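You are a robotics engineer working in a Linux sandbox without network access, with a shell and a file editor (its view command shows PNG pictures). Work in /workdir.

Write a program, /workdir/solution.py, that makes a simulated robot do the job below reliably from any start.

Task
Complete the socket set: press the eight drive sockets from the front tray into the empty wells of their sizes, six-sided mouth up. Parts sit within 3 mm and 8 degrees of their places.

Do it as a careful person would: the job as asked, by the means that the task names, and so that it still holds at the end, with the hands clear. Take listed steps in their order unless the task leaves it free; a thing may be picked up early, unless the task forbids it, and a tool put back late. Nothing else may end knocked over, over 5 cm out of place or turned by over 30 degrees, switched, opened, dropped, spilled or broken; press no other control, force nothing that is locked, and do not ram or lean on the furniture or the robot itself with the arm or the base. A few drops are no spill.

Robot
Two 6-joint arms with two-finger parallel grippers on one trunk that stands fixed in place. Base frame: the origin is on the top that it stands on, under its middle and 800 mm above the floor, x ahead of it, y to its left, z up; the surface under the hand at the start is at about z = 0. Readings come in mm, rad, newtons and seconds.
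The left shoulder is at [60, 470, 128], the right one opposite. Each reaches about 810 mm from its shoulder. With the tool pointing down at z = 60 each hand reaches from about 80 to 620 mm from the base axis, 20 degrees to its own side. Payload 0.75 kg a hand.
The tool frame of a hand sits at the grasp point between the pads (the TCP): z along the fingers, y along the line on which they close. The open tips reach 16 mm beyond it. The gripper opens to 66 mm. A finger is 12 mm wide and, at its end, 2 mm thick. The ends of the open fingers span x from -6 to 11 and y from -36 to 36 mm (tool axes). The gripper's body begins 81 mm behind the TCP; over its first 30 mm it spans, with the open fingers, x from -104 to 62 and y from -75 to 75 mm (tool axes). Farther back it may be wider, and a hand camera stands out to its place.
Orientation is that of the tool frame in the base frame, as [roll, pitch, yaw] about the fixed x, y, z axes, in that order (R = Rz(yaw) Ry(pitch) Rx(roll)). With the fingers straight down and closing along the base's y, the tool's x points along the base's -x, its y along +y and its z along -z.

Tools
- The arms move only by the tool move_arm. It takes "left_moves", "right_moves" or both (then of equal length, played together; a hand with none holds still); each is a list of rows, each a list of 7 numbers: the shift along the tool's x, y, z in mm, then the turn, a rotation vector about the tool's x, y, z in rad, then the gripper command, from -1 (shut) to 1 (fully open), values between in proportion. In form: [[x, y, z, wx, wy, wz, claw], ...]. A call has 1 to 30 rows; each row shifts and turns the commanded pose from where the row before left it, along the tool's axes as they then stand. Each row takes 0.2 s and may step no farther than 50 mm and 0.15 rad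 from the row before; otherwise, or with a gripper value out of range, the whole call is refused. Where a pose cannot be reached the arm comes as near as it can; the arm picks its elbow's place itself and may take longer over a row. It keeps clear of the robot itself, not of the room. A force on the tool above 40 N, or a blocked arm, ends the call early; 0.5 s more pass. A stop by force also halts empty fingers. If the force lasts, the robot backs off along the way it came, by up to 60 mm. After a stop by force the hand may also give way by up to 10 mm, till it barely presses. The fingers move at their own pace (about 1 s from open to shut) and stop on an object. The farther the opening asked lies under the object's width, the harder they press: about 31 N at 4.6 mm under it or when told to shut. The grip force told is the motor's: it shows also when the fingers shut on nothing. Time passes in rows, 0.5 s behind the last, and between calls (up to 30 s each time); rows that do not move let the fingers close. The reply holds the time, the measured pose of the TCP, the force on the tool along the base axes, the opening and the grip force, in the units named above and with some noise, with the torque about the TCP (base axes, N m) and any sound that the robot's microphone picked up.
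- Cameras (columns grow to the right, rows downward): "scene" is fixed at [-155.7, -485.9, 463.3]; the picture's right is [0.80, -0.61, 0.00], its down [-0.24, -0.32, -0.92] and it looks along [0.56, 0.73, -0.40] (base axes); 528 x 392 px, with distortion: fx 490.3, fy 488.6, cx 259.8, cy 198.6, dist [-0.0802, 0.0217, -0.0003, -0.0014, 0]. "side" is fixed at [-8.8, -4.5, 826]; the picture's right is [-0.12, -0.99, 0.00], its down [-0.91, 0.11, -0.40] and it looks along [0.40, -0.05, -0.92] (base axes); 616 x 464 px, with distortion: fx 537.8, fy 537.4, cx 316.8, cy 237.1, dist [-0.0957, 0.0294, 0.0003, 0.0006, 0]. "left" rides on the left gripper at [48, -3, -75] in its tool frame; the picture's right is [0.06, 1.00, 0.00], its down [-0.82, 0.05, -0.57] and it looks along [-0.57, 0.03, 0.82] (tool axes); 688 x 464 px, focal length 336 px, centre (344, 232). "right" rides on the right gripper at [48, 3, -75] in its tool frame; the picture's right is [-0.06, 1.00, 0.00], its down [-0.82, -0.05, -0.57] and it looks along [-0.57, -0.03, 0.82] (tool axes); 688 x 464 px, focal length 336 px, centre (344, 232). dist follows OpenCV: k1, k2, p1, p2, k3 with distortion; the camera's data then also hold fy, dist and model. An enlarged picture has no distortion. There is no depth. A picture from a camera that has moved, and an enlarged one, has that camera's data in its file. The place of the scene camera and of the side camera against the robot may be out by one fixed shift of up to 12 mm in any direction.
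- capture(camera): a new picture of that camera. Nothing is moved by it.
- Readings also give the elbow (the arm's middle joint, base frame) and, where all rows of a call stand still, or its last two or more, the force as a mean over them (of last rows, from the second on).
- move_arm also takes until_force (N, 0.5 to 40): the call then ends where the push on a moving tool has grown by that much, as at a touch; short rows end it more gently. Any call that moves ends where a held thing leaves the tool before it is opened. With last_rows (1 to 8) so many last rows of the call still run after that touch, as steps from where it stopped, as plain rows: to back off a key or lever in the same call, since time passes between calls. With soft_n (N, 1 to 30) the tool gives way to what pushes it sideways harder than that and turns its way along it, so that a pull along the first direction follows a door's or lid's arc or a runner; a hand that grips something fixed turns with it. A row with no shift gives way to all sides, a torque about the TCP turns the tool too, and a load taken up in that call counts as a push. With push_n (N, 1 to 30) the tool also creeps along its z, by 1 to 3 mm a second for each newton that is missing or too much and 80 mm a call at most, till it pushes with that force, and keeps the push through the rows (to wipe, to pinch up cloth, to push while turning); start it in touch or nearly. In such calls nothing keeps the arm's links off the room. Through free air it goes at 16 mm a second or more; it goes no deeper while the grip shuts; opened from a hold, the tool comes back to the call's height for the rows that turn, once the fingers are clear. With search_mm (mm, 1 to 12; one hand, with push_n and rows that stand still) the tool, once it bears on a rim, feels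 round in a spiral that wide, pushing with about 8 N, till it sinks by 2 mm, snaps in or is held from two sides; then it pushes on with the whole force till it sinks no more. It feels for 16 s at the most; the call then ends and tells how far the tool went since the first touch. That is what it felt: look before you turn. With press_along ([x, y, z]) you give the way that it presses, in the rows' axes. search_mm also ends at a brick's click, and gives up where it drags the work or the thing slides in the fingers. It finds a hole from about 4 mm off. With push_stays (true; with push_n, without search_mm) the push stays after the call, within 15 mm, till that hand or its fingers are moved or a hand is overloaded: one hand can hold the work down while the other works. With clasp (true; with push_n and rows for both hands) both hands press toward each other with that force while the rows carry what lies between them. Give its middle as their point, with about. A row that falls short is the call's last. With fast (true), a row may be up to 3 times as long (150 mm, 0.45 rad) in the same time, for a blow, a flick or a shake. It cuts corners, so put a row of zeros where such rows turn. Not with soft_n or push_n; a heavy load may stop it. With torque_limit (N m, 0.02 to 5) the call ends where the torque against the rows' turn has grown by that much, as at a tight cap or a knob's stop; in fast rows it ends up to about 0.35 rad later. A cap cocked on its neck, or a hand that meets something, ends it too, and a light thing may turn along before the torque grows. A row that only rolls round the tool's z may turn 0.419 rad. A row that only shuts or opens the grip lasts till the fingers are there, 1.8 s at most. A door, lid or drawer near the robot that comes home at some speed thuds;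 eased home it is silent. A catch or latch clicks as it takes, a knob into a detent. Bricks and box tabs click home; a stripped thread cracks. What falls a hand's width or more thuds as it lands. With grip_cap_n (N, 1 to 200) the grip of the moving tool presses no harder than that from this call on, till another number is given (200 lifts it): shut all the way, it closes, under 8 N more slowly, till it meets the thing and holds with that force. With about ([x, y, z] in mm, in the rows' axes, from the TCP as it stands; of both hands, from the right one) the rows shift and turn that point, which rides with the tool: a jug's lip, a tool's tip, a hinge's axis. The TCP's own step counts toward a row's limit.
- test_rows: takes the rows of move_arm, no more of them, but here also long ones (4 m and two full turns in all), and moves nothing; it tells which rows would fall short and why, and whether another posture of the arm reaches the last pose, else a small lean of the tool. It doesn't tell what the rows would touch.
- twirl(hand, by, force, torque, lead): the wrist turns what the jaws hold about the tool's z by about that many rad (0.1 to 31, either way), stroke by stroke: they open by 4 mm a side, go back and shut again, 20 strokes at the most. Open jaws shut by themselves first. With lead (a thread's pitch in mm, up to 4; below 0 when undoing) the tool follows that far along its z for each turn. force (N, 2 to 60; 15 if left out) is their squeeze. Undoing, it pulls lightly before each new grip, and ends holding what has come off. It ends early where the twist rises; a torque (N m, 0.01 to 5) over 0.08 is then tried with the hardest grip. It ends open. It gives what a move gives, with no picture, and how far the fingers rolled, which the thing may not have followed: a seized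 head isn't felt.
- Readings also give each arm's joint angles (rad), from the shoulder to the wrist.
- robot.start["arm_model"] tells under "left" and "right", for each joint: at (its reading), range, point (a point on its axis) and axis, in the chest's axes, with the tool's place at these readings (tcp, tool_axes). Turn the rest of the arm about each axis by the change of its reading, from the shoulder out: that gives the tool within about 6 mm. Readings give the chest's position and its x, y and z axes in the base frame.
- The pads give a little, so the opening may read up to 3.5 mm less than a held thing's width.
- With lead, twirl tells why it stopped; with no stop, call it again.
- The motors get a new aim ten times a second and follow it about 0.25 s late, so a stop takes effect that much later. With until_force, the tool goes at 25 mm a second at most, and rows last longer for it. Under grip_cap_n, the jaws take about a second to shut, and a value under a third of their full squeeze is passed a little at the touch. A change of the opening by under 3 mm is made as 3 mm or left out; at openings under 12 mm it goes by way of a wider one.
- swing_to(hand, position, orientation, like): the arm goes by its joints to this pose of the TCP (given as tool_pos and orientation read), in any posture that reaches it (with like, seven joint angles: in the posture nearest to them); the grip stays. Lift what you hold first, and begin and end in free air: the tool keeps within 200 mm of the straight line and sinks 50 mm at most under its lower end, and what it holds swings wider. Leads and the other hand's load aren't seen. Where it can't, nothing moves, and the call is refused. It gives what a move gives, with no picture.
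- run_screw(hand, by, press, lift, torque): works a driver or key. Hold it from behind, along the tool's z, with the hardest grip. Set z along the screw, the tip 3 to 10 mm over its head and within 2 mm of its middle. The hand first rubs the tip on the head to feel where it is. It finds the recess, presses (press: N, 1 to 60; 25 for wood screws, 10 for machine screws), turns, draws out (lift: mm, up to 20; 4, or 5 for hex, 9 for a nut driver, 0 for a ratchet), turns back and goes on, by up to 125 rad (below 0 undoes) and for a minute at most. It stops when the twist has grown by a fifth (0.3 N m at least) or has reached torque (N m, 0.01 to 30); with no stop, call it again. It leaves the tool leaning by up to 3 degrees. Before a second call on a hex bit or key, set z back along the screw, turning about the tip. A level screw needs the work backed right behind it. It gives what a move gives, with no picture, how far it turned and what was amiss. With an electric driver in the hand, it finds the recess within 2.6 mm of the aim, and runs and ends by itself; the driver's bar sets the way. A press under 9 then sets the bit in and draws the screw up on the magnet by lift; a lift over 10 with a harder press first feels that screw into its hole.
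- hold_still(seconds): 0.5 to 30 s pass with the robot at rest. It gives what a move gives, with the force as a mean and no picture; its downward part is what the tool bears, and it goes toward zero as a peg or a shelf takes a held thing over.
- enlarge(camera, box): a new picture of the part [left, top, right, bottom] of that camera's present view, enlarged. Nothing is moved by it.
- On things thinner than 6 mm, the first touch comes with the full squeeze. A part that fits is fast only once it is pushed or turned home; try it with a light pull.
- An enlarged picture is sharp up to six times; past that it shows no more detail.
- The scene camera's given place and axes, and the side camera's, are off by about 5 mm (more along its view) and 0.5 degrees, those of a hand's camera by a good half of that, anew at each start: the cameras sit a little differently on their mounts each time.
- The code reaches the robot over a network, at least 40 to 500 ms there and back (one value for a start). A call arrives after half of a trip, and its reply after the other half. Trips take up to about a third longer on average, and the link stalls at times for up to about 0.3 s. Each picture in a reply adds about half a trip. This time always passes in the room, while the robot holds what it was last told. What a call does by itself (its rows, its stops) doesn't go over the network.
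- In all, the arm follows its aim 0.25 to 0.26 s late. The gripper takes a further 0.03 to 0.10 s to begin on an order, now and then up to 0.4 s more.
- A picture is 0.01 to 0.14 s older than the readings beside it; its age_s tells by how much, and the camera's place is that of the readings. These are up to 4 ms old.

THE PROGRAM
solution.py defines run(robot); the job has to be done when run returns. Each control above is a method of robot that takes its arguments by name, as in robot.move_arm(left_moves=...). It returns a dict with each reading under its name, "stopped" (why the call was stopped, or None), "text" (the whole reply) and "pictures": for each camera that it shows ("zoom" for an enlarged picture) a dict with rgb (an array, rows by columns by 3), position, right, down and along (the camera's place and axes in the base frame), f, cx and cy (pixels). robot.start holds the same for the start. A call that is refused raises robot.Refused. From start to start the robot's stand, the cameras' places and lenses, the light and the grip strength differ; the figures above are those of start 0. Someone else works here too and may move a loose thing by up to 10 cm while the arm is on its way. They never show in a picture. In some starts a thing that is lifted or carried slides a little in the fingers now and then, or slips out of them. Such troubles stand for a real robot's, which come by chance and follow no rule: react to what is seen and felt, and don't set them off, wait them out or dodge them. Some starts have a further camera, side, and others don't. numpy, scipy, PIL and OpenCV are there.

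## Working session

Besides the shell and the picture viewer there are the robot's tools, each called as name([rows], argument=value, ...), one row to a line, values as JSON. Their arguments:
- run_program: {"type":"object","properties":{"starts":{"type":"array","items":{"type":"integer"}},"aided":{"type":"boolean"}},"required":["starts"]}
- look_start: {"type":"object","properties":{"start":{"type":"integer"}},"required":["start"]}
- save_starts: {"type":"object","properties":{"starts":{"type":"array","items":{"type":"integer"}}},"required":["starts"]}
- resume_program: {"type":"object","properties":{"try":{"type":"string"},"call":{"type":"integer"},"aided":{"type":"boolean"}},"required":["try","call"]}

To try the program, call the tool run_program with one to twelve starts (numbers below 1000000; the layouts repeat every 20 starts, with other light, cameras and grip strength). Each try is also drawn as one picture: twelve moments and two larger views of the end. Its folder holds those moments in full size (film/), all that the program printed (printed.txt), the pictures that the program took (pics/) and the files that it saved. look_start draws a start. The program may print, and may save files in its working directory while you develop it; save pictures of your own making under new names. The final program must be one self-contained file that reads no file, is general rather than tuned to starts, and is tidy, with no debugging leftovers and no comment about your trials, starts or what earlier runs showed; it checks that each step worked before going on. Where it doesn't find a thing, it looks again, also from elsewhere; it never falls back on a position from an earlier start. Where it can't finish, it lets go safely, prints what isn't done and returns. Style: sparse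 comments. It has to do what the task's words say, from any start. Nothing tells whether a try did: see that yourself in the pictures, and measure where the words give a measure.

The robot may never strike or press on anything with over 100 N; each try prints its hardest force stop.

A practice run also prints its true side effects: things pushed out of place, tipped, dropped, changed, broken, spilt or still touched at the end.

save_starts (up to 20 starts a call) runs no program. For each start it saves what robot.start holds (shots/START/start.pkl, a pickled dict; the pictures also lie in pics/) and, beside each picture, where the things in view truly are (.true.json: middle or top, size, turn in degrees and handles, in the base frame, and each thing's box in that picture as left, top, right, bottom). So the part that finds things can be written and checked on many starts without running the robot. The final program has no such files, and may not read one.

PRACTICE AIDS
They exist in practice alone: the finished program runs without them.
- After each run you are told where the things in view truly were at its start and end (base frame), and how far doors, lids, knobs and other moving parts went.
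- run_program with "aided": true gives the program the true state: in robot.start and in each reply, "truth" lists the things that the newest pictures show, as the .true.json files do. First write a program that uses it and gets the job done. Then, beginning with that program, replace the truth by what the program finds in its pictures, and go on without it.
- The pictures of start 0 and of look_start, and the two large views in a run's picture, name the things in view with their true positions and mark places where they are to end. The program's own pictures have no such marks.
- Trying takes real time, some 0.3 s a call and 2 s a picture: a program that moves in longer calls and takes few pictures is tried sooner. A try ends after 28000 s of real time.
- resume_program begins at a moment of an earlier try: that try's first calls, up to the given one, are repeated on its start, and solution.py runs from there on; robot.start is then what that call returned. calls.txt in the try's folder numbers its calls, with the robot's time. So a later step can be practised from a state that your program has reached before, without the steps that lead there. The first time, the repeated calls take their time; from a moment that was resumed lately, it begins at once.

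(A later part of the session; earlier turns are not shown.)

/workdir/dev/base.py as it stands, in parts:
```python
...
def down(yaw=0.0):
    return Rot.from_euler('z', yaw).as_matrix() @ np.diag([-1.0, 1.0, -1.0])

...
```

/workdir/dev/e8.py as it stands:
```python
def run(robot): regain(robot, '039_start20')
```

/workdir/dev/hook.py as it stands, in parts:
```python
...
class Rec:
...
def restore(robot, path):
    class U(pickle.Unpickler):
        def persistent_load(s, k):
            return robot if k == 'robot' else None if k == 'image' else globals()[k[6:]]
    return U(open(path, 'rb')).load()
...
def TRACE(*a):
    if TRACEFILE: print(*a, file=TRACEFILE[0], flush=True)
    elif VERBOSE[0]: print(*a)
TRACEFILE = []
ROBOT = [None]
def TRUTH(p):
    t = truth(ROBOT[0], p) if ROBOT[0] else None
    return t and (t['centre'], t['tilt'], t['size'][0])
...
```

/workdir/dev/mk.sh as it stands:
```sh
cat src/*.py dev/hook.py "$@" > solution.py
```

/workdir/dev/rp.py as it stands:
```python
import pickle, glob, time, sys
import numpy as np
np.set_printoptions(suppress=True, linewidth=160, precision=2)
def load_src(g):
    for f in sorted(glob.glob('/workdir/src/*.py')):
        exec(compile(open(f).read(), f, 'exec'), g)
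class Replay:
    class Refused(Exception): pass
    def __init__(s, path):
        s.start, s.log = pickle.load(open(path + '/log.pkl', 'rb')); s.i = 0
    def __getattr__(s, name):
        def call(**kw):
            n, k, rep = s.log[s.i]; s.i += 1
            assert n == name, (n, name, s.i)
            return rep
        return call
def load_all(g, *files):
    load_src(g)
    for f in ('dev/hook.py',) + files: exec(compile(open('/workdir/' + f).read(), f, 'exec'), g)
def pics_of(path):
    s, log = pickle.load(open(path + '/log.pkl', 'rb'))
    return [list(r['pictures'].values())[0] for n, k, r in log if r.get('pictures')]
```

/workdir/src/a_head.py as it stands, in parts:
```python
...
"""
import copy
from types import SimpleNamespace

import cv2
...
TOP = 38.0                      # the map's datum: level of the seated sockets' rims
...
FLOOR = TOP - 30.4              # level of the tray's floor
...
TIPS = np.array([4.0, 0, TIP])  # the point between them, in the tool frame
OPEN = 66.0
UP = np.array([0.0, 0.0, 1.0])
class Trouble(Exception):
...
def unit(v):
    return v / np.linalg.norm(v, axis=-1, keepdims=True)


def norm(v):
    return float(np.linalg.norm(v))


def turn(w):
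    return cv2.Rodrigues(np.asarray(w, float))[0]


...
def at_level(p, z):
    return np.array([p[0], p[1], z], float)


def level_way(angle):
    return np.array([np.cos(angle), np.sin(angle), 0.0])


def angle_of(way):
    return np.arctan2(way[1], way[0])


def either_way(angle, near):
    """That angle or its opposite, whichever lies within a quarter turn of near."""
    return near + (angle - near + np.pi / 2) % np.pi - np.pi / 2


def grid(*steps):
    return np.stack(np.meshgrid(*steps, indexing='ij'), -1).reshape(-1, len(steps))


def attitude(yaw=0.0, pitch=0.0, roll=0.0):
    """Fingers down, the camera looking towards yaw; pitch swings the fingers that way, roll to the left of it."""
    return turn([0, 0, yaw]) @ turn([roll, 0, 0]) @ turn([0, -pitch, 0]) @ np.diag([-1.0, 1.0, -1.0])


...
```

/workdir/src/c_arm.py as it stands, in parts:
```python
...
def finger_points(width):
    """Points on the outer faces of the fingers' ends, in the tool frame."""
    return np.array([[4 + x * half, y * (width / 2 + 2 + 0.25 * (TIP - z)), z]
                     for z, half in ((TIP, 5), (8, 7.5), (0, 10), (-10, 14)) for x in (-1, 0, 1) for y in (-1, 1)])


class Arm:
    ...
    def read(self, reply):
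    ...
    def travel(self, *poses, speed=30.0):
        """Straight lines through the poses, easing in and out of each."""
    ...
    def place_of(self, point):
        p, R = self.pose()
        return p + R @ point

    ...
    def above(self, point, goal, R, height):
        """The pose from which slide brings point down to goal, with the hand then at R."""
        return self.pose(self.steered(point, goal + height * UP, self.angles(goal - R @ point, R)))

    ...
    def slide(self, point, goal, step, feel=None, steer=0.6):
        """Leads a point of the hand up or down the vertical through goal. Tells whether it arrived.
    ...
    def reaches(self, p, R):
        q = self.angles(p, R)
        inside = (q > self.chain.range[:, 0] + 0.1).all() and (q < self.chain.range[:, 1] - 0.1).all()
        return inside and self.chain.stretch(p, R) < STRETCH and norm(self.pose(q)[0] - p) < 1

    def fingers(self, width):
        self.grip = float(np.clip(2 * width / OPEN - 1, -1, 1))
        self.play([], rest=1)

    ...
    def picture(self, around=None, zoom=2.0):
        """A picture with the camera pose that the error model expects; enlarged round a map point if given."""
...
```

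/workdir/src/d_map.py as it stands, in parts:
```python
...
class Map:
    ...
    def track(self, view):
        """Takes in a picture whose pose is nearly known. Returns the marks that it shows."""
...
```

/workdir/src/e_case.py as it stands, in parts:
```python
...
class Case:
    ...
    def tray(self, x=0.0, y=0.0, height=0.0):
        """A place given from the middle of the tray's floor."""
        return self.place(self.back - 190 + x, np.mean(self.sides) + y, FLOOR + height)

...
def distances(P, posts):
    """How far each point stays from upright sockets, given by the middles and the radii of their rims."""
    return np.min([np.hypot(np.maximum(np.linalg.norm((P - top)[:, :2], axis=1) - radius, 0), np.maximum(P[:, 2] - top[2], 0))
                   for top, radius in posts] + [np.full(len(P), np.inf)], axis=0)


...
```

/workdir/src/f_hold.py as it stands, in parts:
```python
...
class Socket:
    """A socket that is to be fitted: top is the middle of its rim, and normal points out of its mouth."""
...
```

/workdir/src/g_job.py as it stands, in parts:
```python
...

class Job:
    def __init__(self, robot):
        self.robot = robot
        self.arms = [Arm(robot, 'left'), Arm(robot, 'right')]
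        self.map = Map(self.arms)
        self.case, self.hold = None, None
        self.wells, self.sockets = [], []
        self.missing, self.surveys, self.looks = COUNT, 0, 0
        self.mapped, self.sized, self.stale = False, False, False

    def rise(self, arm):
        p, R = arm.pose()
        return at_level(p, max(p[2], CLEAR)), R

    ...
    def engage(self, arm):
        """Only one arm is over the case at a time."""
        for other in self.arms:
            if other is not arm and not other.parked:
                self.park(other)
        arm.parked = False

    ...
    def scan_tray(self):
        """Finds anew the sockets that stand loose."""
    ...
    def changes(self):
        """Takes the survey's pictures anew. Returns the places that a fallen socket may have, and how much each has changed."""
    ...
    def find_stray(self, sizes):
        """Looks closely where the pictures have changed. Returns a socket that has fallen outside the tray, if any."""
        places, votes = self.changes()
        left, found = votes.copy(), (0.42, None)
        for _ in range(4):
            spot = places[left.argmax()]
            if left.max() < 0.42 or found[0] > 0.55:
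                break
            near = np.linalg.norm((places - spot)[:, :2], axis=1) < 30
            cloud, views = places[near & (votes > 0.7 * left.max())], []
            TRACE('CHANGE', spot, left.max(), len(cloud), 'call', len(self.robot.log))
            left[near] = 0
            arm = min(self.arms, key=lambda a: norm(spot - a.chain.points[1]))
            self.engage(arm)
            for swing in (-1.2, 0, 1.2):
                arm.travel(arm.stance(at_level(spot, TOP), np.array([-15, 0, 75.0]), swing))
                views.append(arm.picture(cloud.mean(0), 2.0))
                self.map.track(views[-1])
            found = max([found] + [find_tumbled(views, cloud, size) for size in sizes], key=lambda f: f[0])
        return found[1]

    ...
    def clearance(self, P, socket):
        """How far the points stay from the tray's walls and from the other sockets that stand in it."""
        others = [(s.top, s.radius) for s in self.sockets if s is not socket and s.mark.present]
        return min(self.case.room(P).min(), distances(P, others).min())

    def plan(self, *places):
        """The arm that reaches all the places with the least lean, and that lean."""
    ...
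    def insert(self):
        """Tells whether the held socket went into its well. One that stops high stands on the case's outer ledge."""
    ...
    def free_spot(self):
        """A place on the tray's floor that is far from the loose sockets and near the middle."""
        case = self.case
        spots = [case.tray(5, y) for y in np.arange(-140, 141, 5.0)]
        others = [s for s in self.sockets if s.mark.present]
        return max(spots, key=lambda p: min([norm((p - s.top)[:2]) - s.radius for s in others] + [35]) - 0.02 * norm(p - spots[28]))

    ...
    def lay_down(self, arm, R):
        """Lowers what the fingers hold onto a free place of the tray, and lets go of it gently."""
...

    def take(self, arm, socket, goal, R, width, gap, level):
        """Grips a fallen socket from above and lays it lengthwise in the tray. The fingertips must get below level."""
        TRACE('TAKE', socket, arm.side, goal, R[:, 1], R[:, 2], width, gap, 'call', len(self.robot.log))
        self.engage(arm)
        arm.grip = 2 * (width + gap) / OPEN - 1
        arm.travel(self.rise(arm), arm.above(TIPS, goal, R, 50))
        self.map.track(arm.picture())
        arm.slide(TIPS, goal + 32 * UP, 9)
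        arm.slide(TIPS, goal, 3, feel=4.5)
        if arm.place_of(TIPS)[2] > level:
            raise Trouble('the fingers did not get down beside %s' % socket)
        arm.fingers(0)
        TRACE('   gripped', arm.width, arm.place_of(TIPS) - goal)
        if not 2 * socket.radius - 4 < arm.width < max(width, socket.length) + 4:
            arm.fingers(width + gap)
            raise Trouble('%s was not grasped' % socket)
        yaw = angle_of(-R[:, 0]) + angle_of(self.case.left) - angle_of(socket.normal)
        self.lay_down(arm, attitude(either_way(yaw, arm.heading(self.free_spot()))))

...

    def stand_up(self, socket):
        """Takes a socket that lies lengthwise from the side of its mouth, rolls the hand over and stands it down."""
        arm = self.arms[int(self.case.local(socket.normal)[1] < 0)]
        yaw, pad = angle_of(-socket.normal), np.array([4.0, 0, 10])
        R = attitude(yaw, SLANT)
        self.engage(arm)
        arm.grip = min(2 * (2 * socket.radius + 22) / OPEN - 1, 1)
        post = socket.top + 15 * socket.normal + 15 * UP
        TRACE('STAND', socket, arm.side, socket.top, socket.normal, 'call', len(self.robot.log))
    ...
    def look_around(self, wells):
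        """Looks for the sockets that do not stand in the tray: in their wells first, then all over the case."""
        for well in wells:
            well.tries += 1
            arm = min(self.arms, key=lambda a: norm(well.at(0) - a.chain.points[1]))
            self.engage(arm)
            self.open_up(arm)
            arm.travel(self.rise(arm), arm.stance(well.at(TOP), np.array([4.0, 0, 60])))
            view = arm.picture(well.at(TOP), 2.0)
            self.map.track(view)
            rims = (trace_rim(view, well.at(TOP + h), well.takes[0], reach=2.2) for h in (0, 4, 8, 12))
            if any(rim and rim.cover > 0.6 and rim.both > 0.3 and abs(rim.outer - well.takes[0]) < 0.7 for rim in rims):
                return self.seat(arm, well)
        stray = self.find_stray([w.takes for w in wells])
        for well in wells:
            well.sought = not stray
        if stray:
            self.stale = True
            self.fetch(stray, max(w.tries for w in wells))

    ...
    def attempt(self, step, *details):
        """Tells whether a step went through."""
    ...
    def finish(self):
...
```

View /workdir/runs/042_start20/film.png

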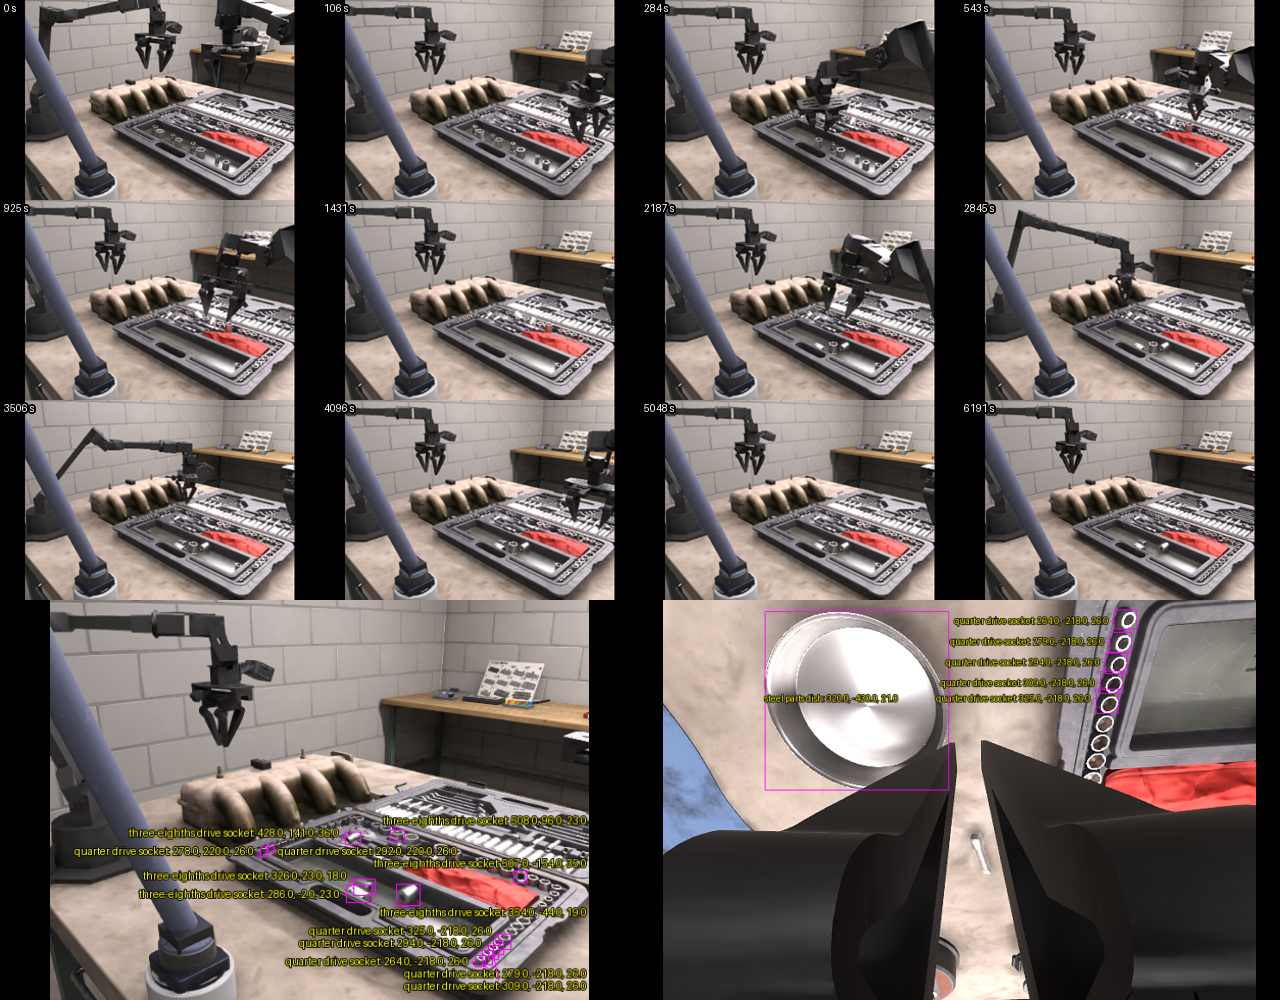

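```bash
cd /workdir && ls -la --time-style=full-iso runs/042_start20 | awk '{print $6,$7,$9}' | sort | sed -n '1,6p;$p'; grep -B3 '^TROUBLE' runs/042_start20/trace.txt | grep -v '^kept\|^--' | cut -c1-150 | head -40; grep 'tumbled' runs/042_start20/trace.txt | awk '{print $NF}' | sort -n | uniq -c | tr '\n' ';'; grep -A7 '^CHANGE' runs/042_start20/trace.txt | grep -v '^ *z\|^kept\|^--' | sed -n '1,8p;33,62p' | cut -c1-130
```

```text
  
1970-01-01 00:00:00.000000000 calls.txt
1970-01-01 00:00:00.000000000 film.png
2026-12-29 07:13:32.312779670 ..
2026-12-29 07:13:32.318380771 solution.py
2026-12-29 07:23:09.600807268 around19.job
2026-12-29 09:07:01.869105209 .
      z 44.5 off [-0.  -0.9] rub 0.5 [-6.4  5.2  1.6] [  4.  16. -11.  -0.  11.  10.]
      z 44.1 off [-0.  -1.1] rub 0.5 [-7.6  6.7  4.3] [ 2. 16. -3.  4.  3. 10.]
      z 43.9 off [ 0.2 -1.3] rub 0.5 [-4.4  5.   6.7] [ 2. 20. -3.  1.  5. 10.]
TROUBLE the fingers did not get down beside the socket of 28 x 30 mm call 118
      z 44.3 off [-0.2 -0.2] rub 0.2 [-7.6  7.9  4.3] [ 5.  9.  1.  2. -2.  8.]
      z 44.1 off [ 0.7 -1.2] rub 0.2 [-3.3  3.   4.7] [ 5. 13.  1.  1.  3.  7.]
      z 43.9 off [ 0.9 -1.3] rub 0.2 [-3.9  3.4  7.5] [ 5. 16.  4.  0.  4.  7.]
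TROUBLE the fingers did not get down beside the socket of 28 x 30 mm call 236
      z 40.4 off [ 0.9 -1.5] rub 0.6 [-7.5  6.2  4.4] [ 4. 12.  3.  1.  3.  8.]
      z 39.5 off [ 1.2 -2.4] rub 0.6 [ 0.6 -1.2  4.9] [ 4. 16.  2. -1. 12.  8.]
      z 39.3 off [ 1.3 -2.4] rub 0.6 [-4.3  3.   5.9] [ 2. 19.  4.  3. 15.  8.]
TROUBLE the fingers did not get down beside the socket of 28 x 30 mm call 355
      z 37.6 off [-0.  -0.2] rub 1.7 [-3.8 -1.1  3.4] [  2.   3.   5. -10.   2.  -1.]
      z 37.5 off [-0.   0.2] rub 1.7 [-6.2 -4.3  5.8] [  1.   5.  11. -10.  -5.  -2.]
      z 37.6 off [0.2 0.3] rub 1.7 [-0.1 -0.2 12. ] [  1.  10.  13. -10.  -8.  -2.]
TROUBLE the fingers did not get down beside the socket of 18 x 27 mm call 882
      z 37.9 off [1.4 0.5] rub 1.7 [3.2 2.4 4.6] [ 2. -1.  1. -6.  9.  2.]
      z 38.3 off [0.7 0.3] rub 1.7 [-3.  -2.3  2.7] [  3.   3.   6. -10.   3.   3.]
      z 38.3 off [0.8 0.3] rub 1.7 [-4.1 -3.3  6.9] [  3.   8.   6. -10.   3.   3.]
TROUBLE the fingers did not get down beside the socket of 18 x 27 mm call 1002
      z 37.7 off [-0.5 -0. ] rub 1.6 [-5.5 -3.3  1.5] [  1. -11.  17. -12.  -8.   1.]
      z 37.7 off [0.  0.2] rub 1.6 [-5.7 -3.1  4.5] [  1.  -5.  16. -12.  -9.   1.]
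      z 37.6 off [ 0.2 -0. ] rub 1.6 [-1.  -0.8  9.7] [  1.  -0.  16. -13. -11.   1.]
TROUBLE the fingers did not get down beside the socket of 18 x 27 mm call 1121
      z 38.8 off [-1.7 -0.4] rub 1.7 [-6.6 -4.4  1.4] [  2. -10.  12.  -9.  -9.  -1.]
      z 37.7 off [-0.5  0.1] rub 1.7 [-10.1  -6.5   2.2] [  2.  -8.  14. -11. -13.  -1.]
      z 37.7 off [-0.5  0. ] rub 1.7 [-6.  -4.   6.5] [  2.  -2.  15. -12. -16.  -1.]
TROUBLE the fingers did not get down beside the socket of 18 x 27 mm call 1365
      z 39.9 off [0.6 0.3] rub 1.6 [0.6 1.3 2.6] [  4.  -5.  14. -11.  -1.   3.]
      z 37.6 off [-0.2 -0.1] rub 1.6 [-4.6 -2.5  3.8] [  3.  -3.  14. -10.  -4.   4.]
      z 37.5 off [0.4 0.2] rub 1.6 [-4.7 -2.   6.6] [  4.   2.  14. -10.  -3.   4.]
TROUBLE the fingers did not get down beside the socket of 18 x 27 mm call 1476
      z 40.3 off [1.3 0.9] rub 1.6 [-0.3 -0.7  1.5] [  3.  -6.   9. -15.   3.   2.]
      z 37.7 off [-0.2 -0.1] rub 1.6 [-6.4 -4.7  2.9] [  2.  -5.   9. -15.  -2.   2.]
      z 37.9 off [0.5 0.3] rub 1.6 [-4.5 -2.1  6.4] [  2.   1.   9. -15.  -1.   2.]
TROUBLE the fingers did not get down beside the socket of 18 x 27 mm call 1587
      z 37.6 off [0.6 0.4] rub 1.6 [-1.9 -1.1  1.9] [  4.  -5.   8. -13.   2.   4.]
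      z 37.4 off [0.7 0.4] rub 1.6 [-5.5 -3.   4.4] [  4.  -5.  18. -12.  -7.   4.]
      z 37.4 off [1.2 0.9] rub 1.6 [ 1.1  1.9 10.6] [  4.   1.  17. -13.  -3.   5.]
TROUBLE the fingers did not get down beside the socket of 18 x 27 mm call 1699
      2 0.31;      1 0.33;      4 0.35;      8 0.36;      3 0.37;      6 0.38;      4 0.39;      6 0.40;      4 0.41;      5 0.42;      3 0.43;      4 0.44;      9 0.45;     12 0.46;      3 0.47;      6 0.48;      8 0.49;      2 0.50;      2 0.51;      5 0.52;      4 0.53;      6 0.54;      3 0.55;      1 0.58;      6 0.60;      3 0.61;      6 0.62;      1 0.64;      1 0.70;CHANGE [502.37  25.83  35.6 ] 0.8482465622808264 371 call 91
   tumbled [ 9.7 27.1] [502.44  32.    39.01] [ 0.8  -0.06  0.6 ] score 0.50
   tumbled [ 9.  27.1] [498.22  31.86  40.9 ] [ 0.9  -0.12  0.42] score 0.42
   tumbled [ 7.  27.3] [506.87  22.09  42.26] [ 0.79 -0.01  0.61] score 0.48
   tumbled [14.1 30.4] [506.41  28.22  34.52] [ 0.71 -0.01  0.7 ] score 0.62
   tumbled [11.2 30.2] [505.8   33.07  41.04] [ 0.73 -0.07  0.68] score 0.53
   tumbled [12.4 30.2] [506.8   28.76  34.37] [0.67 0.05 0.74] score 0.52
STRAY the socket of 28 x 30 mm (array([506.41,  28.22,  34.52]), array([ 0.71, -0.01,  0.7 ]), ([505.0, 30.0, 35.0], 45, 30.0))
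CHANGE [434.37 189.83  27.6 ] 0.800349333028602 354 call 580
   tumbled [ 9.7 27.1] [431.29 180.46  37.23] [0.96 0.28 0.02] score 0.55
   tumbled [ 9.  27.1] [431.16 181.4   37.55] [0.96 0.28 0.04] score 0.51
   tumbled [ 7.  27.3] [431.43 181.71  39.45] [0.95 0.27 0.12] score 0.46
   tumbled [14.1 30.4] [429.   166.    26.44] [-0.13  0.99  0.09] score 0.36
   tumbled [11.2 30.2] [426.49 166.18  29.3 ] [-0.12  0.98  0.13] score 0.36
   tumbled [12.4 30.2] [429.38 166.27  28.53] [-0.11  0.99  0.09] score 0.38
CHANGE [490.37 -54.17  47.6 ] 0.7565076837059322 296 call 590
   tumbled [ 9.7 27.1] [495.06 -46.11  46.37] [-0.53 -0.34  0.78] score 0.55
   tumbled [ 9.  27.1] [494.19 -47.36  48.  ] [-0.47 -0.25  0.84] score 0.54
   tumbled [ 7.  27.3] [491.3  -45.69  47.24] [-0.06 -0.5   0.86] score 0.46
   tumbled [14.1 30.4] [514.6  -54.11  29.54] [ 0.78 -0.01  0.62] score 0.41
   tumbled [11.2 30.2] [488.8  -50.14  41.55] [-0.01 -0.01  1.  ] score 0.70
   tumbled [12.4 30.2] [511.01 -54.43  23.17] [-0.66  0.12  0.74] score 0.42
STRAY the socket of 22 x 30 mm (array([488.8 , -50.14,  41.55]), array([-0.01, -0.01,  1.  ]), ([488.0, -49.0, 42.0], 0, 24.0))
CHANGE [438.37 189.83  27.6 ] 0.7883197309668822 333 call 713
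   tumbled [ 9.7 27.1] [431.34 180.72  37.86] [0.95 0.31 0.05] score 0.49
   tumbled [ 9.  27.1] [431.17 181.53  38.01] [0.95 0.3  0.03] score 0.51
   tumbled [ 7.  27.3] [431.16 182.38  39.34] [0.95 0.31 0.05] score 0.45
   tumbled [14.1 30.4] [428.92 167.16  27.79] [-0.1   0.99  0.13] score 0.35
   tumbled [11.2 30.2] [430.11 167.07  31.14] [-0.09  0.99  0.09] score 0.36
   tumbled [12.4 30.2] [428.49 166.61  29.89] [-0.21  0.97  0.11] score 0.35
CHANGE [490.37 109.83  31.6 ] 0.7571932484142658 327 call 723
   tumbled [ 9.7 27.1] [504.15 102.19  41.95] [-0.17  0.42  0.89] score 0.47
   tumbled [ 9.  27.1] [506.58 103.62  47.3 ] [ 0.85 -0.08  0.52] score 0.45
   tumbled [ 7.  27.3] [510.32  94.95  25.87] [ 0.94 -0.    0.33] score 0.42
   tumbled [14.1 30.4] [508.92  96.42  41.13] [-0.33  0.8   0.51] score 0.43
   tumbled [11.2 30.2] [505.72  96.2   41.29] [-0.25  0.74  0.63] score 0.54
   tumbled [12.4 30.2] [504.86  96.28  39.46] [-0.22  0.72  0.66] score 0.64
STRAY the socket of 25 x 30 mm (array([504.86,  96.28,  39.46]), array([-0.22,  0.72,  0.66]), ([504.0, 99.0, 40.0], 47, 27.0))
```

```bash
cd /workdir && python - <<'E'
def sub(path, a, b, n=1):
    s = open(path).read(); assert s.count(a) == n, (path, a, s.count(a)); open(path, 'w').write(s.replace(a, b))
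G = 'src/g_job.py'
sub('src/e_case.py', '''    """How far each point stays from upright sockets, given by the middles and the radii of their rims."""
    return np.min([np.hypot(np.maximum(np.linalg.norm((P - top)[:, :2], axis=1) - radius, 0), np.maximum(P[:, 2] - top[2], 0))
                   for top, radius in posts] + [np.full(len(P), np.inf)], axis=0)
''', '''    """How far each point stays outside upright sockets, given by the middles and the radii of their rims."""
    least = np.full(len(P), np.inf)
    for top, radius in posts:
        least = np.minimum(least, np.maximum(np.linalg.norm((P - top)[:, :2], axis=1) - radius, P[:, 2] - top[2]))
    return least
''')
s = open(G).read()
a, b = s.index("    def take("), s.index("    def stand_up(")
s = s[:a] + '''    def straddle(self, arm, grasps):
        """Lowers the open fingers round a fallen socket. Returns the best grasp for which they got far enough down."""
        for _ in range(5):
            grasp = max(grasps, key=lambda g: g.merit)
            TRACE('TAKE', arm.side, grasp.goal, grasp.R[:, 1], grasp.R[:, 2], '%.1f %.0f merit %.1f' % (grasp.width, grasp.gap, grasp.merit), 'call', len(self.robot.log))
            arm.travel(self.rise(arm))
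            arm.grip = 2 * (grasp.width + grasp.gap) / OPEN - 1
            arm.travel(arm.above(TIPS, grasp.goal, grasp.R, 50))
            self.map.track(arm.picture())
            arm.slide(TIPS, grasp.goal + 32 * UP, 9)
            arm.slide(TIPS, grasp.goal, 3, feel=4.5)
            if arm.place_of(TIPS)[2] < grasp.level:
                return grasp
            TRACE('   blocked', arm.place_of(TIPS) - grasp.goal)
            grasps = [g for g in grasps if norm(g.goal - grasp.goal) + 12 * norm(np.cross(g.R[:, 1], grasp.R[:, 1])) > 4]
            if not grasps:
                break
        raise Trouble('the fingers did not get down beside a fallen socket')

    def take(self, arm, socket, grasps):
        """Grips a fallen socket from above and lays it lengthwise in the tray."""
        if not grasps:
            raise Trouble('%s lies out of reach' % socket)
        self.engage(arm)
        grasp = self.straddle(arm, grasps)
        arm.fingers(0)
        TRACE('   gripped', arm.width, arm.place_of(TIPS) - grasp.goal)
        if not 2 * socket.radius - 4 < arm.width < max(grasp.width, socket.length) + 4:
            arm.fingers(grasp.width + grasp.gap)
            raise Trouble('%s was not grasped' % socket)
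        yaw = angle_of(-grasp.R[:, 0]) + angle_of(self.case.left) - angle_of(socket.normal)
        self.lay_down(arm, attitude(either_way(yaw, arm.heading(self.free_spot()))))

    def fetch(self, socket):
        """Brings a socket that has fallen outside back to the tray."""
        arm, lean = self.plan(socket.top + 10 * UP, self.free_spot())
        if not arm:
            raise Trouble('%s lies out of reach' % socket)
        posts, grasps = self.posts(), []
        for swing, shift, gap in grid(np.arange(-16, 17) * 0.1, (0, 0.15, 0.3, -0.15), (14, 8)):
            R = attitude(arm.heading(socket.top), lean) @ turn([0, 0, swing])
            endwise, sidewise = abs(R[:, 1] @ socket.normal), norm(np.cross(R[:, 1], socket.normal))
            width = socket.length * endwise + 2 * socket.radius * sidewise
            goal = socket.middle + shift * socket.length * socket.normal + (5 - 4 * socket.normal[2]) * R[:, 2]
            room = distances(goal + (finger_points(width + gap) - TIPS) @ R.T, posts).min()
            merit = 2 * min(room, 2) + 0.2 * gap + 0.6 * min(goal[2], TOP + 3) - 15 * min(endwise, sidewise) - 2 * endwise
            if endwise < 0.3 or sidewise < 0.55 and shift == 0:
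                grasps.append(Grasp(merit - 6 * abs(shift) - 0.3 * abs(swing), goal, R, width, gap, goal[2] + 3.5))
        self.take(arm, socket, grasps)

    def centre(self, socket):
        """Brings a socket that lies in the tray to the middle of it. Returns the arm that did it."""
        arm = min(self.arms, key=lambda a: norm(socket.top - a.chain.points[1]))
        heading, grasps = arm.heading(socket.top), []
        for by_ends, pitch, shift, gap in grid((0, 1), (0, -0.25, 0.25), (0, -1, 1), (14, 8)):
            width, extent = (socket.length, 0.5 * socket.radius) if by_ends else (2 * socket.radius, 0.25 * socket.length)
            yaw = either_way(angle_of(socket.normal) + by_ends * np.pi / 2, heading)
            R = attitude(yaw, pitch)
            goal = at_level(socket.middle + (shift * extent + pitch * (socket.radius - 3)) * level_way(yaw), FLOOR + 2 + 5 * abs(pitch))
            room = self.clearance(goal + (finger_points(width + gap) - TIPS) @ R.T, socket)
            merit = min(room, 4) + 0.2 * gap - by_ends - 2 * abs(pitch) - 0.5 * abs(shift)
            if arm.reaches(goal - R @ TIPS, R):
                grasps.append(Grasp(merit, goal, R, width, gap, socket.top[2] - 1))
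        self.take(arm, socket, grasps)
        return arm

''' + s[b:]
open(G, 'w').write(s)
sub(G, "self.fetch(stray, max(w.tries for w in wells))", "self.fetch(stray)")
sub(G, '''

class Job:
''', '''
# A grasp from above: the fingertips are led to goal, opened by gap more than width, and must get below level.
Grasp = namedtuple('Grasp', 'merit goal R width gap level')


class Job:
''')
sub('src/a_head.py', "import copy\n", "import copy\nfrom collections import namedtuple\n")
sub(G, "votes.copy(), (0.42, None)", "votes.copy(), (0.46, None)")
sub(G, "if left.max() < 0.42 or found[0] > 0.55:", "if left.max() < 0.47 or found[0] > 0.58:")
sub(G, '''            for swing in (-1.2, 0, 1.2):
''', '''            for swing in np.array([-1.2, 0, 1.2]) + (0, 0.3, -0.3)[self.looks % 3]:
''')
E
cat > dev/e7.py <<'E'
def revive(robot, run, name='dropped', source=None):
    job = restore(robot, '/workdir/runs/%s/%s.job' % (run, name))
    first = pickle.load(open('/workdir/runs/%s/drops.pkl' % (source or run), 'rb'))['first']
    for v, d in zip(job.map.views, first):
        v.gray, v.cache = d['gray'].astype(np.float32), {}
    for arm in job.arms:
        arm.views = [v for v in job.map.views[:16] if v.arm is arm]
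    return job
def regain(robot, run, through=True, most=8):
    """practice with many strays at once: one change survey, then each stray in turn"""
    TRACEFILE.append(open('trace.txt', 'w'))
    robot = ROBOT[0] = Rec(robot)
    job = revive(robot, run)
    for w in job.wells: w.sought, w.tries = True, 0
    global KEEP
    KEEP = lambda job, name: None
    try:
        job.scan_tray()
        places, votes = job.changes()
        job.changes = lambda: (places, votes)
        lost = [w for w in job.wells if all(s.well is not w for s in job.sockets)]
        for _ in range(most):
            s = job.find_stray([w.takes for w in lost])
            TRACE('STRAY', s, s and (s.middle, s.normal, TRUTH(s.middle)))
            if not s: break
            well = min(lost, key=lambda w: norm(w.takes - s.size)); lost.remove(well)
            ok = job.attempt(job.fetch, s)
            votes[np.linalg.norm((places - s.middle)[:, :2] * [0.6, 1], axis=1) < s.radius + 10] = 0
            TRACE('FETCHED', ok, TRUTH(job.free_spot()))
            job.stale = True
            for _ in range(7 * (ok and through)):
                if well.filled: break
                well.sought = True
                job.attempt(job.next_step, [well])
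            if not lost: break
    finally:
        job.finish()
E
echo "def run(robot): regain(robot, '039_start20', most=6)" > dev/e8.py && sh dev/mk.sh dev/e7.py dev/e8.py && cat > dev/q7.py <<'E'
import sys; sys.path.insert(0, '/workdir/dev')
from rp import *
load_all(globals(), 'dev/e7.py')
class R: log = []
job = revive(R(), '039_start20'); job.sockets = []
def show(arm, socket, grasps):
    for _ in range(5):
        g = max(grasps, key=lambda g: g.merit)
        print('  ', arm.side, g.goal, g.R[:, 1], '%.1f %.0f merit %.1f' % (g.width, g.gap, g.merit), 'room %.1f' % distances(g.goal + (finger_points(g.width + g.gap) - TIPS) @ g.R.T, job.posts()).min())
        grasps = [h for h in grasps if norm(h.goal - g.goal) + 12 * norm(np.cross(h.R[:, 1], g.R[:, 1])) > 4]
job.take = show
for size, c, n in [((14.1, 30.4), (506.41, 28.22, 34.52), (.71, 0, .7)), ((9, 27), (507.3, -156, 35), (-.83, -.44, .35)), ((11.2, 30), (488.8, -50.1, 41.5), (0, 0, 1.)), ((7, 27), (429, 139, 36), (1, 0, .17)), ((9.7, 27), (431, 180.5, 37.5), (.96, .29, .05))]:
    n = unit(np.array(n)); print(size); job.fetch(Socket(size, np.array(c) + n * size[1] / 2, n))
E
python dev/q7.py
```

```text
(14.1, 30.4)
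   left [513.46  27.68  38.87] [ 0.19  0.96 -0.2 ] 28.3 8 merit 24.1 room 0.6
   left [510.21  27.68  35.67] [ 0.19  0.96 -0.2 ] 28.3 8 merit 18.9 room -1.5
   left [506.97  27.68  32.47] [ 0.94 -0.16  0.3 ] 40.2 14 merit 17.1 room 18.9
   left [506.97  27.68  32.47] [ 0.19  0.96 -0.2 ] 28.3 8 merit 15.9 room -2.5
   left [503.72  27.68  29.27] [ 0.19  0.96 -0.2 ] 28.3 8 merit 13.5 room -2.3
(9, 27)
   right [ 507.3 -156.    31.4] [-0.9  -0.43  0.  ] 31.6 14 merit 18.1 room 7.1
   right [ 510.65 -154.22   29.98] [-0.66  0.75  0.  ] 23.3 14 merit 16.1 room -0.1
   right [ 507.3 -156.    31.4] [-1.   -0.04  0.  ] 32.4 14 merit 15.7 room 17.1
   right [ 500.59 -159.56   34.22] [-0.49  0.87  0.  ] 18.7 14 merit 13.4 room -3.8
   right [ 507.3 -156.    31.4] [0.71 0.71 0.  ] 32.2 14 merit 12.2 room -0.3
(11.2, 30)
   right [488.95 -49.95  40.52] [-0.7   0.71  0.  ] 22.4 14 merit 31.1 room 8.8
   right [488.95 -49.95  45.02] [-0.7   0.71  0.  ] 22.4 14 merit 30.5 room 10.9
   right [488.95 -49.95  40.52] [-0.92  0.39 -0.08] 24.8 14 merit 29.6 room 10.1
   right [488.95 -49.95  40.52] [-0.37  0.92  0.08] 24.8 14 merit 29.6 room 9.3
   right [488.95 -49.95  49.52] [-0.7   0.71  0.  ] 22.4 14 merit 29.6 room 10.9
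(7, 27)
   left [429.   139.    31.67] [0.01 1.   0.  ] 14.4 14 merit 25.4 room 45.0
   left [432.99 139.    32.35] [0.01 1.   0.  ] 14.4 14 merit 24.9 room 46.1
   left [436.99 139.    33.03] [0.01 1.   0.  ] 14.4 14 merit 24.4 room 47.4
   left [425.01 139.    30.99] [0.01 1.   0.  ] 14.4 14 merit 24.1 room 44.3
   left [429.   139.    31.67] [ 1.   -0.04  0.  ] 29.0 14 merit 21.0 room 40.8
(9.7, 27)
   left [431.  180.5  32.7] [-0.26  0.97  0.  ] 20.3 14 merit 25.6 room 7.7
   left [434.87 181.67  32.9 ] [-0.26  0.97  0.  ] 20.3 14 merit 24.8 room 8.1
   left [427.13 179.33  32.5 ] [-0.26  0.97  0.  ] 20.3 14 merit 24.6 room 8.5
   left [438.74 182.84  33.1 ] [-0.26  0.97  0.  ] 20.3 14 merit 24.0 room 7.5
   left [431.  180.5  32.7] [0.95 0.33 0.  ] 28.2 14 merit 23.3 room 10.7
```

resume_program(try="039_start20", call=421, aided=true)

```text
start 20: the program ran to its end; ended at 2409 s after 1012 calls; force stops 0; side effects: none; picture: runs/043_start20/film.png
truly, at the start (base frame, mm): three-eighths drive socket middle [311.0, 108.0, 23.0], turned -90.0 degrees; three-eighths drive socket middle [310.0, -64.0, 23.0], turned -90.0 degrees; three-eighths drive socket middle [310.0, 22.0, 23.0], turned 83.0 degrees; three-eighths drive socket middle [329.0, 151.0, 21.0], turned 83.0 degrees; three-eighths drive socket middle [310.0, -150.0, 21.0], turned 78.0 degrees; three-eighths drive socket middle [328.0, -21.0, 21.0], turned 87.0 degrees; quarter drive socket middle [329.0, 65.0, 20.0], turned 80.0 degrees; quarter drive socket middle [320.0, -116.0, 20.0], turned -9.0 degrees; small ratchet reversing lever middle [401.0, 144.0, 36.0], turned to -24.0 degrees (shut -24.0, open 24.0); small ratchet release button middle [402.0,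 163.0, 36.0], slid to -0.0 (shut 0.0, open 2.0); nylon pouch middle [433.0, -106.0, 28.0]; small ratchet middle [402.0, 102.0, 30.0], turned -90.0 degrees; quarter drive socket middle [342.0, -218.0, 26.0], turned 153.0 degrees; quarter drive socket middle [309.0, -218.0, 26.0], turned -12.0 degrees; quarter drive socket middle [307.0, 220.0, 26.0], turned -105.0 degrees; quarter drive socket middle [360.0, -218.0, 26.0], turned 87.0 degrees
truly, at the end (base frame, mm): three-eighths drive socket middle [508.0, 30.0, 23.0], turned -168.0 degrees; three-eighths drive socket middle [509.0, 97.0, 23.0], turned -128.0 degrees; three-eighths drive socket middle [510.0, -56.0, 23.0], turned 12.0 degrees; three-eighths drive socket middle [430.0, 182.0, 37.0], turned 104.0 degrees; three-eighths drive socket middle [513.0, -151.0, 25.0], turned 79.0 degrees; three-eighths drive socket middle [488.0, 217.0, 25.0], turned 55.0 degrees; quarter drive socket middle [324.0, -179.0, 20.0], turned 58.0 degrees; quarter drive socket middle [293.0, 143.0, 20.0], turned 5.0 degrees; flange nut middle [310.0, 282.0, 23.0], turned -90.0 degrees; wide stud washer middle [310.0, 282.0, 19.0], turned -90.0 degrees; steel parts dish middle [320.0, -430.0, 21.0], turned -90.0 degrees; quarter drive socket middle [294.0, -218.0, 26.0], turned 159.0 degrees; quarter drive socket middle [279.0, -218.0, 26.0], turned -173.0 degrees; quarter drive socket middle [309.0, -218.0, 26.0], turned -12.0 degrees; quarter drive socket middle [264.0, -218.0, 26.0], turned -21.0 degrees; quarter drive socket middle [292.0, 220.0, 26.0], turned 36.0 degrees
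truly, parts that move: small ratchet reversing lever turns from -24 (shut) to 24 (open) degrees: -24 at the start, -24 to -24 on the way, -24 at the end; small ratchet release button slides from 0 (shut) to 2 (open) mm: -0 at the start, -0 to -0 on the way, -0 at the end; large ratchet release button slides from 0 (shut) to 2 (open) mm: -0 at the start, -0 to -0 on the way, -0 at the end; large ratchet reversing lever turns from -24 (shut) to 24 (open) degrees: -24 at the start, -24 to -24 on the way, -24 at the end
not done: 3 of the 8 sockets are not seated
```

```bash
cd /workdir && grep '^TAKE\|^STRAY\|^TROUBLE\|^CHANGE\|gripped\|^PICK\|^STAND\|^lying\|blocked\|^FETCHED\|tumbled.*score 0.[5-9]\|  TRY' runs/043_start20/trace.txt | cut -c1-190; tail -22 runs/043_start20/trace.txt | cut -c1-150
```

```text
CHANGE [502.37  25.83  35.6 ] 0.8482761241209315 363 call 68
   tumbled [14.1 30.4] [506.77  27.56  33.65] [ 0.73 -0.    0.69] score 0.57
   tumbled [11.2 30.2] [506.59  32.48  37.77] [ 0.78 -0.09  0.62] score 0.50
   tumbled [12.4 30.2] [506.37  28.49  34.41] [0.68 0.05 0.73] score 0.51
CHANGE [438.37 181.83  39.6 ] 0.777250369026712 357 call 77
CHANGE [490.37 -54.17  47.6 ] 0.7604739258776999 285 call 87
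   tumbled [ 9.7 27.1] [493.39 -48.89  48.73] [-0.53 -0.15  0.84] score 0.57
   tumbled [ 9.  27.1] [492.97 -50.96  48.99] [-0.52 -0.1   0.85] score 0.55
   tumbled [11.2 30.2] [488.45 -50.93  42.42] [ 0.01 -0.01  1.  ] score 0.67
   tumbled [12.4 30.2] [496.69 -44.52  51.28] [-0.52 -0.42  0.74] score 0.50
STRAY the socket of 22 x 30 mm (array([488.45, -50.93,  42.42]), array([ 0.01, -0.01,  1.  ]), ([488.0, -49.0, 42.0], 0, 24.0))
TAKE right [488.6  -50.79  41.45] [-0.63  0.78  0.02] [ 0.15  0.15 -0.98] 22.7 14 merit 31.2 call 97
   gripped 22.0 [ 0.3  -0.09 -0.85]
FETCHED True ([322.0, 1.0, 23.0], 0, 24.0)
PICK the socket of 22 x 30 mm right lean 14 [323.33  -0.97  37.78] call 145
  TRY 0 foot [ 0.  -0.3 -7.2] tip z 39.1 tilt 4.4 ([508.0, -57.0, 35.0], 5, 24.0) call 180
CHANGE [502.37  25.83  35.6 ] 0.8482761241209315 363 call 196
   tumbled [14.1 30.4] [506.27  27.91  34.43] [0.72 0.02 0.69] score 0.64
   tumbled [12.4 30.2] [505.25  34.19  42.02] [ 0.74 -0.05  0.67] score 0.52
STRAY the socket of 28 x 30 mm (array([506.27,  27.91,  34.43]), array([0.72, 0.02, 0.69]), ([505.0, 30.0, 35.0], 45, 30.0))
TAKE left [513.39  27.52  38.68] [ 0.19  0.96 -0.2 ] [ 0.25 -0.24 -0.94] 28.8 8 merit 24.3 call 206
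   gripped 27.6 [-0.09 -0.38 -0.32]
FETCHED True ([328.0, 26.0, 23.0], 0, 30.0)
PICK the socket of 28 x 30 mm left lean 19 [328.93  24.2   37.83] call 254
  TRY 0 foot [ 0.2  0.5 -7.5] tip z 38.6 tilt 4.3 ([506.0, 31.0, 34.0], 5, 30.0) call 287
CHANGE [438.37 181.83  39.6 ] 0.777250369026712 357 call 300
CHANGE [ 514.37 -154.17   31.6 ] 0.7550157503524516 258 call 309
   tumbled [ 9.  27.1] [ 507.24 -156.64   34.87] [-0.83 -0.43  0.34] score 0.61
STRAY the socket of 18 x 27 mm (array([ 507.24, -156.64,   34.87]), array([-0.83, -0.43,  0.34]), ([507.0, -155.0, 35.0], 112, 19.0))
TAKE right [ 507.24 -156.64   31.23] [-0.9  -0.43  0.  ] [ 0.  0. -1.] 31.6 14 merit 18.1 call 319
   blocked [1.04 0.49 6.38]
TAKE right [ 510.63 -154.88   29.84] [-0.66  0.76  0.  ] [ 0.  0. -1.] 23.4 14 merit 16.8 call 336
   blocked [0.21 0.39 8.09]
TAKE right [ 507.24 -156.64   31.23] [-1.   -0.04  0.  ] [ 0.  0. -1.] 32.5 14 merit 15.7 call 352
   blocked [-0.17  0.05  7.01]
TAKE right [ 507.24 -156.64   31.23] [0.71 0.71 0.  ] [ 0.  0. -1.] 32.2 14 merit 13.1 call 368
   blocked [1.29 1.17 6.25]
TAKE right [ 500.46 -160.15   34.01] [-0.49  0.87  0.  ] [ 0.  0. -1.] 18.8 14 merit 12.6 call 384
   gripped 17.5 [0.36 0.39 3.34]
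FETCHED True ([325.0, 4.0, 17.0], 91, 19.0)
lying [ 9.  27.1] [325.9   2.5  16.7] [-0.03  1.    0.  ] score 0.64 rings [0.15 0.  ] [(np.float64(0.24), array([ 350., -175.]))]
TAKE left [325.91   2.53   9.6 ] [1.   0.03 0.  ] [ 0.  0. -1.] 17.9 14 merit 6.8 call 462
   gripped 17.8 [0.72 0.44 0.01]
lying [ 9.  27.1] [324.4  -1.5  16.7] [-0.03  1.    0.  ] score 0.63 rings [0.37 0.  ] [(np.float64(0.18), array([327., -23.]))]
STAND the socket of 18 x 27 mm left [323.9   12.06  16.74] [-0.03  1.    0.  ] call 511
   gripped 17.8 call 523
PICK the socket of 18 x 27 mm right lean 0 [319.78   1.2   34.89] call 555
  TRY 0 foot [ 0.2  0.4 -6. ] tip z 38.3 tilt 4.7 ([512.0, -151.0, 35.0], 5, 19.0) call 584
CHANGE [438.37 181.83  39.6 ] 0.777250369026712 357 call 597
CHANGE [490.37 109.83  31.6 ] 0.7549682786067907 329 call 607
   tumbled [12.4 30.2] [506.31  95.57  39.14] [-0.22  0.72  0.66] score 0.63
STRAY the socket of 25 x 30 mm (array([506.31,  95.57,  39.14]), array([-0.22,  0.72,  0.66]), ([505.0, 98.0, 40.0], 48, 27.0))
TAKE left [505.43  98.73  39.81] [0.96 0.28 0.03] [ 0.05 -0.04 -1.  ] 25.3 14 merit 29.4 call 616
   gripped 24.1 [-0.1  -1.22 -0.29]
FETCHED True ([331.0, -24.0, 23.0], 0, 27.0)
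PICK the socket of 25 x 30 mm left lean 7 [331.62 -25.73  37.69] call 665
  TRY 0 foot [ 0.7 -1.2 -5.7] tip z 38.6 tilt 4.4 ([508.0, 96.0, 36.0], 5, 27.0) call 701
CHANGE [438.37 181.83  39.6 ] 0.777250369026712 357 call 716
CHANGE [426.37  21.83  31.6 ] 0.7287339772289576 289 call 725
CHANGE [406.37 181.83  35.6 ] 0.717701192454667 402 call 734
CHANGE [426.37 145.83  27.6 ] 0.6290067068257995 264 call 744
   tumbled [ 9.7 27.1] [429.   145.28  38.2 ] [ 0.98 -0.02  0.2 ] score 0.50
   tumbled [ 7.  27.3] [429.33 138.66  36.1 ] [ 0.99 -0.01  0.15] score 0.62
STRAY the socket of 14 x 27 mm (array([429.33, 138.66,  36.1 ]), array([ 0.99, -0.01,  0.15]), ([428.0, 141.0, 36.0], 99, 17.0))
TAKE left [429.33 138.66  31.68] [0.01 1.   0.  ] [ 0.  0. -1.] 14.0 14 merit 25.6 call 753
   gripped 16.1 [ 1.03 -2.01  1.73]
FETCHED True ([326.0, -2.0, 16.0], 90, 17.0)
lying [ 7.  27.3] [326.3  -3.5  14.7] [0.1  0.99 0.  ] score 0.50 rings [0.15 0.01] [(np.float64(0.24), array([350., -86.]))]
TAKE left [326.34  -3.47   9.6 ] [ 0.99 -0.1   0.  ] [ 0.  0. -1.] 14.0 14 merit 6.8 call 832
   gripped 16.1 [-0.74  1.37 -1.2 ]
lying [ 7.  27.3] [324.9  -3.5  14.7] [0.07 1.   0.  ] score 0.62 rings [0.38 0.  ] []
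STAND the socket of 14 x 27 mm left [325.81  10.16  14.74] [0.07 1.   0.  ] call 881
   gripped 16.1 call 894
PICK the socket of 14 x 27 mm left lean 0 [318.11   0.25  34.92] call 926
  TRY 0 foot [-0.   0.6 -5.9] tip z 37.5 tilt 5.0 ([488.0, 217.0, 36.0], 5, 17.0) call 960
CHANGE [438.37 181.83  39.6 ] 0.777250369026712 357 call 972
CHANGE [426.37  21.83  31.6 ] 0.7287339772289576 289 call 981
CHANGE [406.37 181.83  35.6 ] 0.717701192454667 402 call 990
CHANGE [ 478.37 -166.17   47.6 ] 0.6288358209126115 50 call 1000
STRAY None None
      z 23.6 off [0.2 0.1] rub 0.3 [-4.3  2.5  0.1] [ 6. -4. 14.  4. -0. 14.]
      z 21.8 off [0.3 0.1] rub 0.3 [-5.7  3.3  0. ] [ 6. -5. 15.  4. -0. 14.]
    at [ 0.4  0.4 21.8] 0.0 0.31479
   held [1.95 0.27 5.15] -0.7 score 0.94 unswung 0.94 13.3
  TRY 0 foot [-0.   0.6 -5.9] tip z 37.5 tilt 5.0 ([488.0, 217.0, 36.0], 5, 17.0) call 960
      z 50.5 off [-1.1  0.4] rub 0.3 [ 2.9 -2.5 -1.7] [  7. -29.  15.   3.  -2.  13.]
      z 47.2 off [-2.5 -1.9] rub 0.3 [-2.   1.7  1.3] [ 6. -1. 17. -3. -2. 13.]
      z 39.8 off [-2.1 -0.4] rub 0.3 [-5.   3.   0.8] [ 6. -6. 17. -4. -6. 13.]
      z 37.8 off [-1.8 -0.3] rub 0.3 [-6.2  4.2  0.7] [ 6. -4. 17. -6. -8. 13.]
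      z 37.6 off [ 0.8 -0.1] rub 0.3 [-2.7  1.1  3.2] [ 6.  2. 17.  0. -3. 13.]
      z 37.6 off [ 0.8 -0.3] rub 0.3 [-2.7  1.5  8.7] [ 6.  8. 17. -0. -4. 13.]
      z 57.4 off [ 0.4 -0.1] rub 0.3 [ 6.5 -4.3 -0.1] [  6. -25.  18.   0.  -1.  14.]
  SEAT level 37.6 (array([0.8 , 0.13, 0.  ]), 'mid 6.19 6.85 oval 0.005 cover 0.90') ([488.0, 217.0, 25.0], 0, 17.0)
CHANGE [438.37 181.83  39.6 ] 0.777250369026712 357 call 972
   tumbled [ 9.7 27.1] [431.76 179.77  36.86] [0.96 0.28 0.04] score 0.39
CHANGE [426.37  21.83  31.6 ] 0.7287339772289576 289 call 981
   tumbled [ 9.7 27.1] [417.1   54.28  37.63] [-0.06 -0.99  0.09] score 0.31
CHANGE [406.37 181.83  35.6 ] 0.717701192454667 402 call 990
   tumbled [ 9.7 27.1] [429.09 171.85  46.57] [-0.48  0.23  0.85] score 0.27
CHANGE [ 478.37 -166.17   47.6 ] 0.6288358209126115 50 call 1000
   tumbled [ 9.7 27.1] [ 484.4  -168.12   52.69] [-0.48 -0.1   0.87] score 0.15
STRAY None None
```

```bash
cd /workdir && ls runs/043_start20/pics | grep zoom | grep png | tail -14; python - <<'E'
import glob, cv2, numpy as np
f = sorted(glob.glob('/workdir/runs/043_start20/pics/*zoom*.png'), key=lambda s: int(s.split('/')[-1].split('_')[0]))[-12:-9]
print(f)
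ims = [cv2.imread(x) for x in f]; print([i.shape for i in ims])
cv2.imwrite('/workdir/v/a.png', np.hstack([cv2.resize(i, (560, 378), interpolation=cv2.INTER_AREA) for i in ims]))
E
```

```text
787_zoom.png
790_zoom.png
795_zoom.png
798_zoom.png
801_zoom.png
925_zoom.png
929_zoom.png
933_zoom.png
938_zoom.png
942_zoom.png
946_zoom.png
989_zoom.png
993_zoom.png
997_zoom.png
['/workdir/runs/043_start20/pics/1469_zoom.png', '/workdir/runs/043_start20/pics/1472_zoom.png', '/workdir/runs/043_start20/pics/1475_zoom.png']
[(464, 688, 3), (464, 688, 3), (464, 688, 3)]
```

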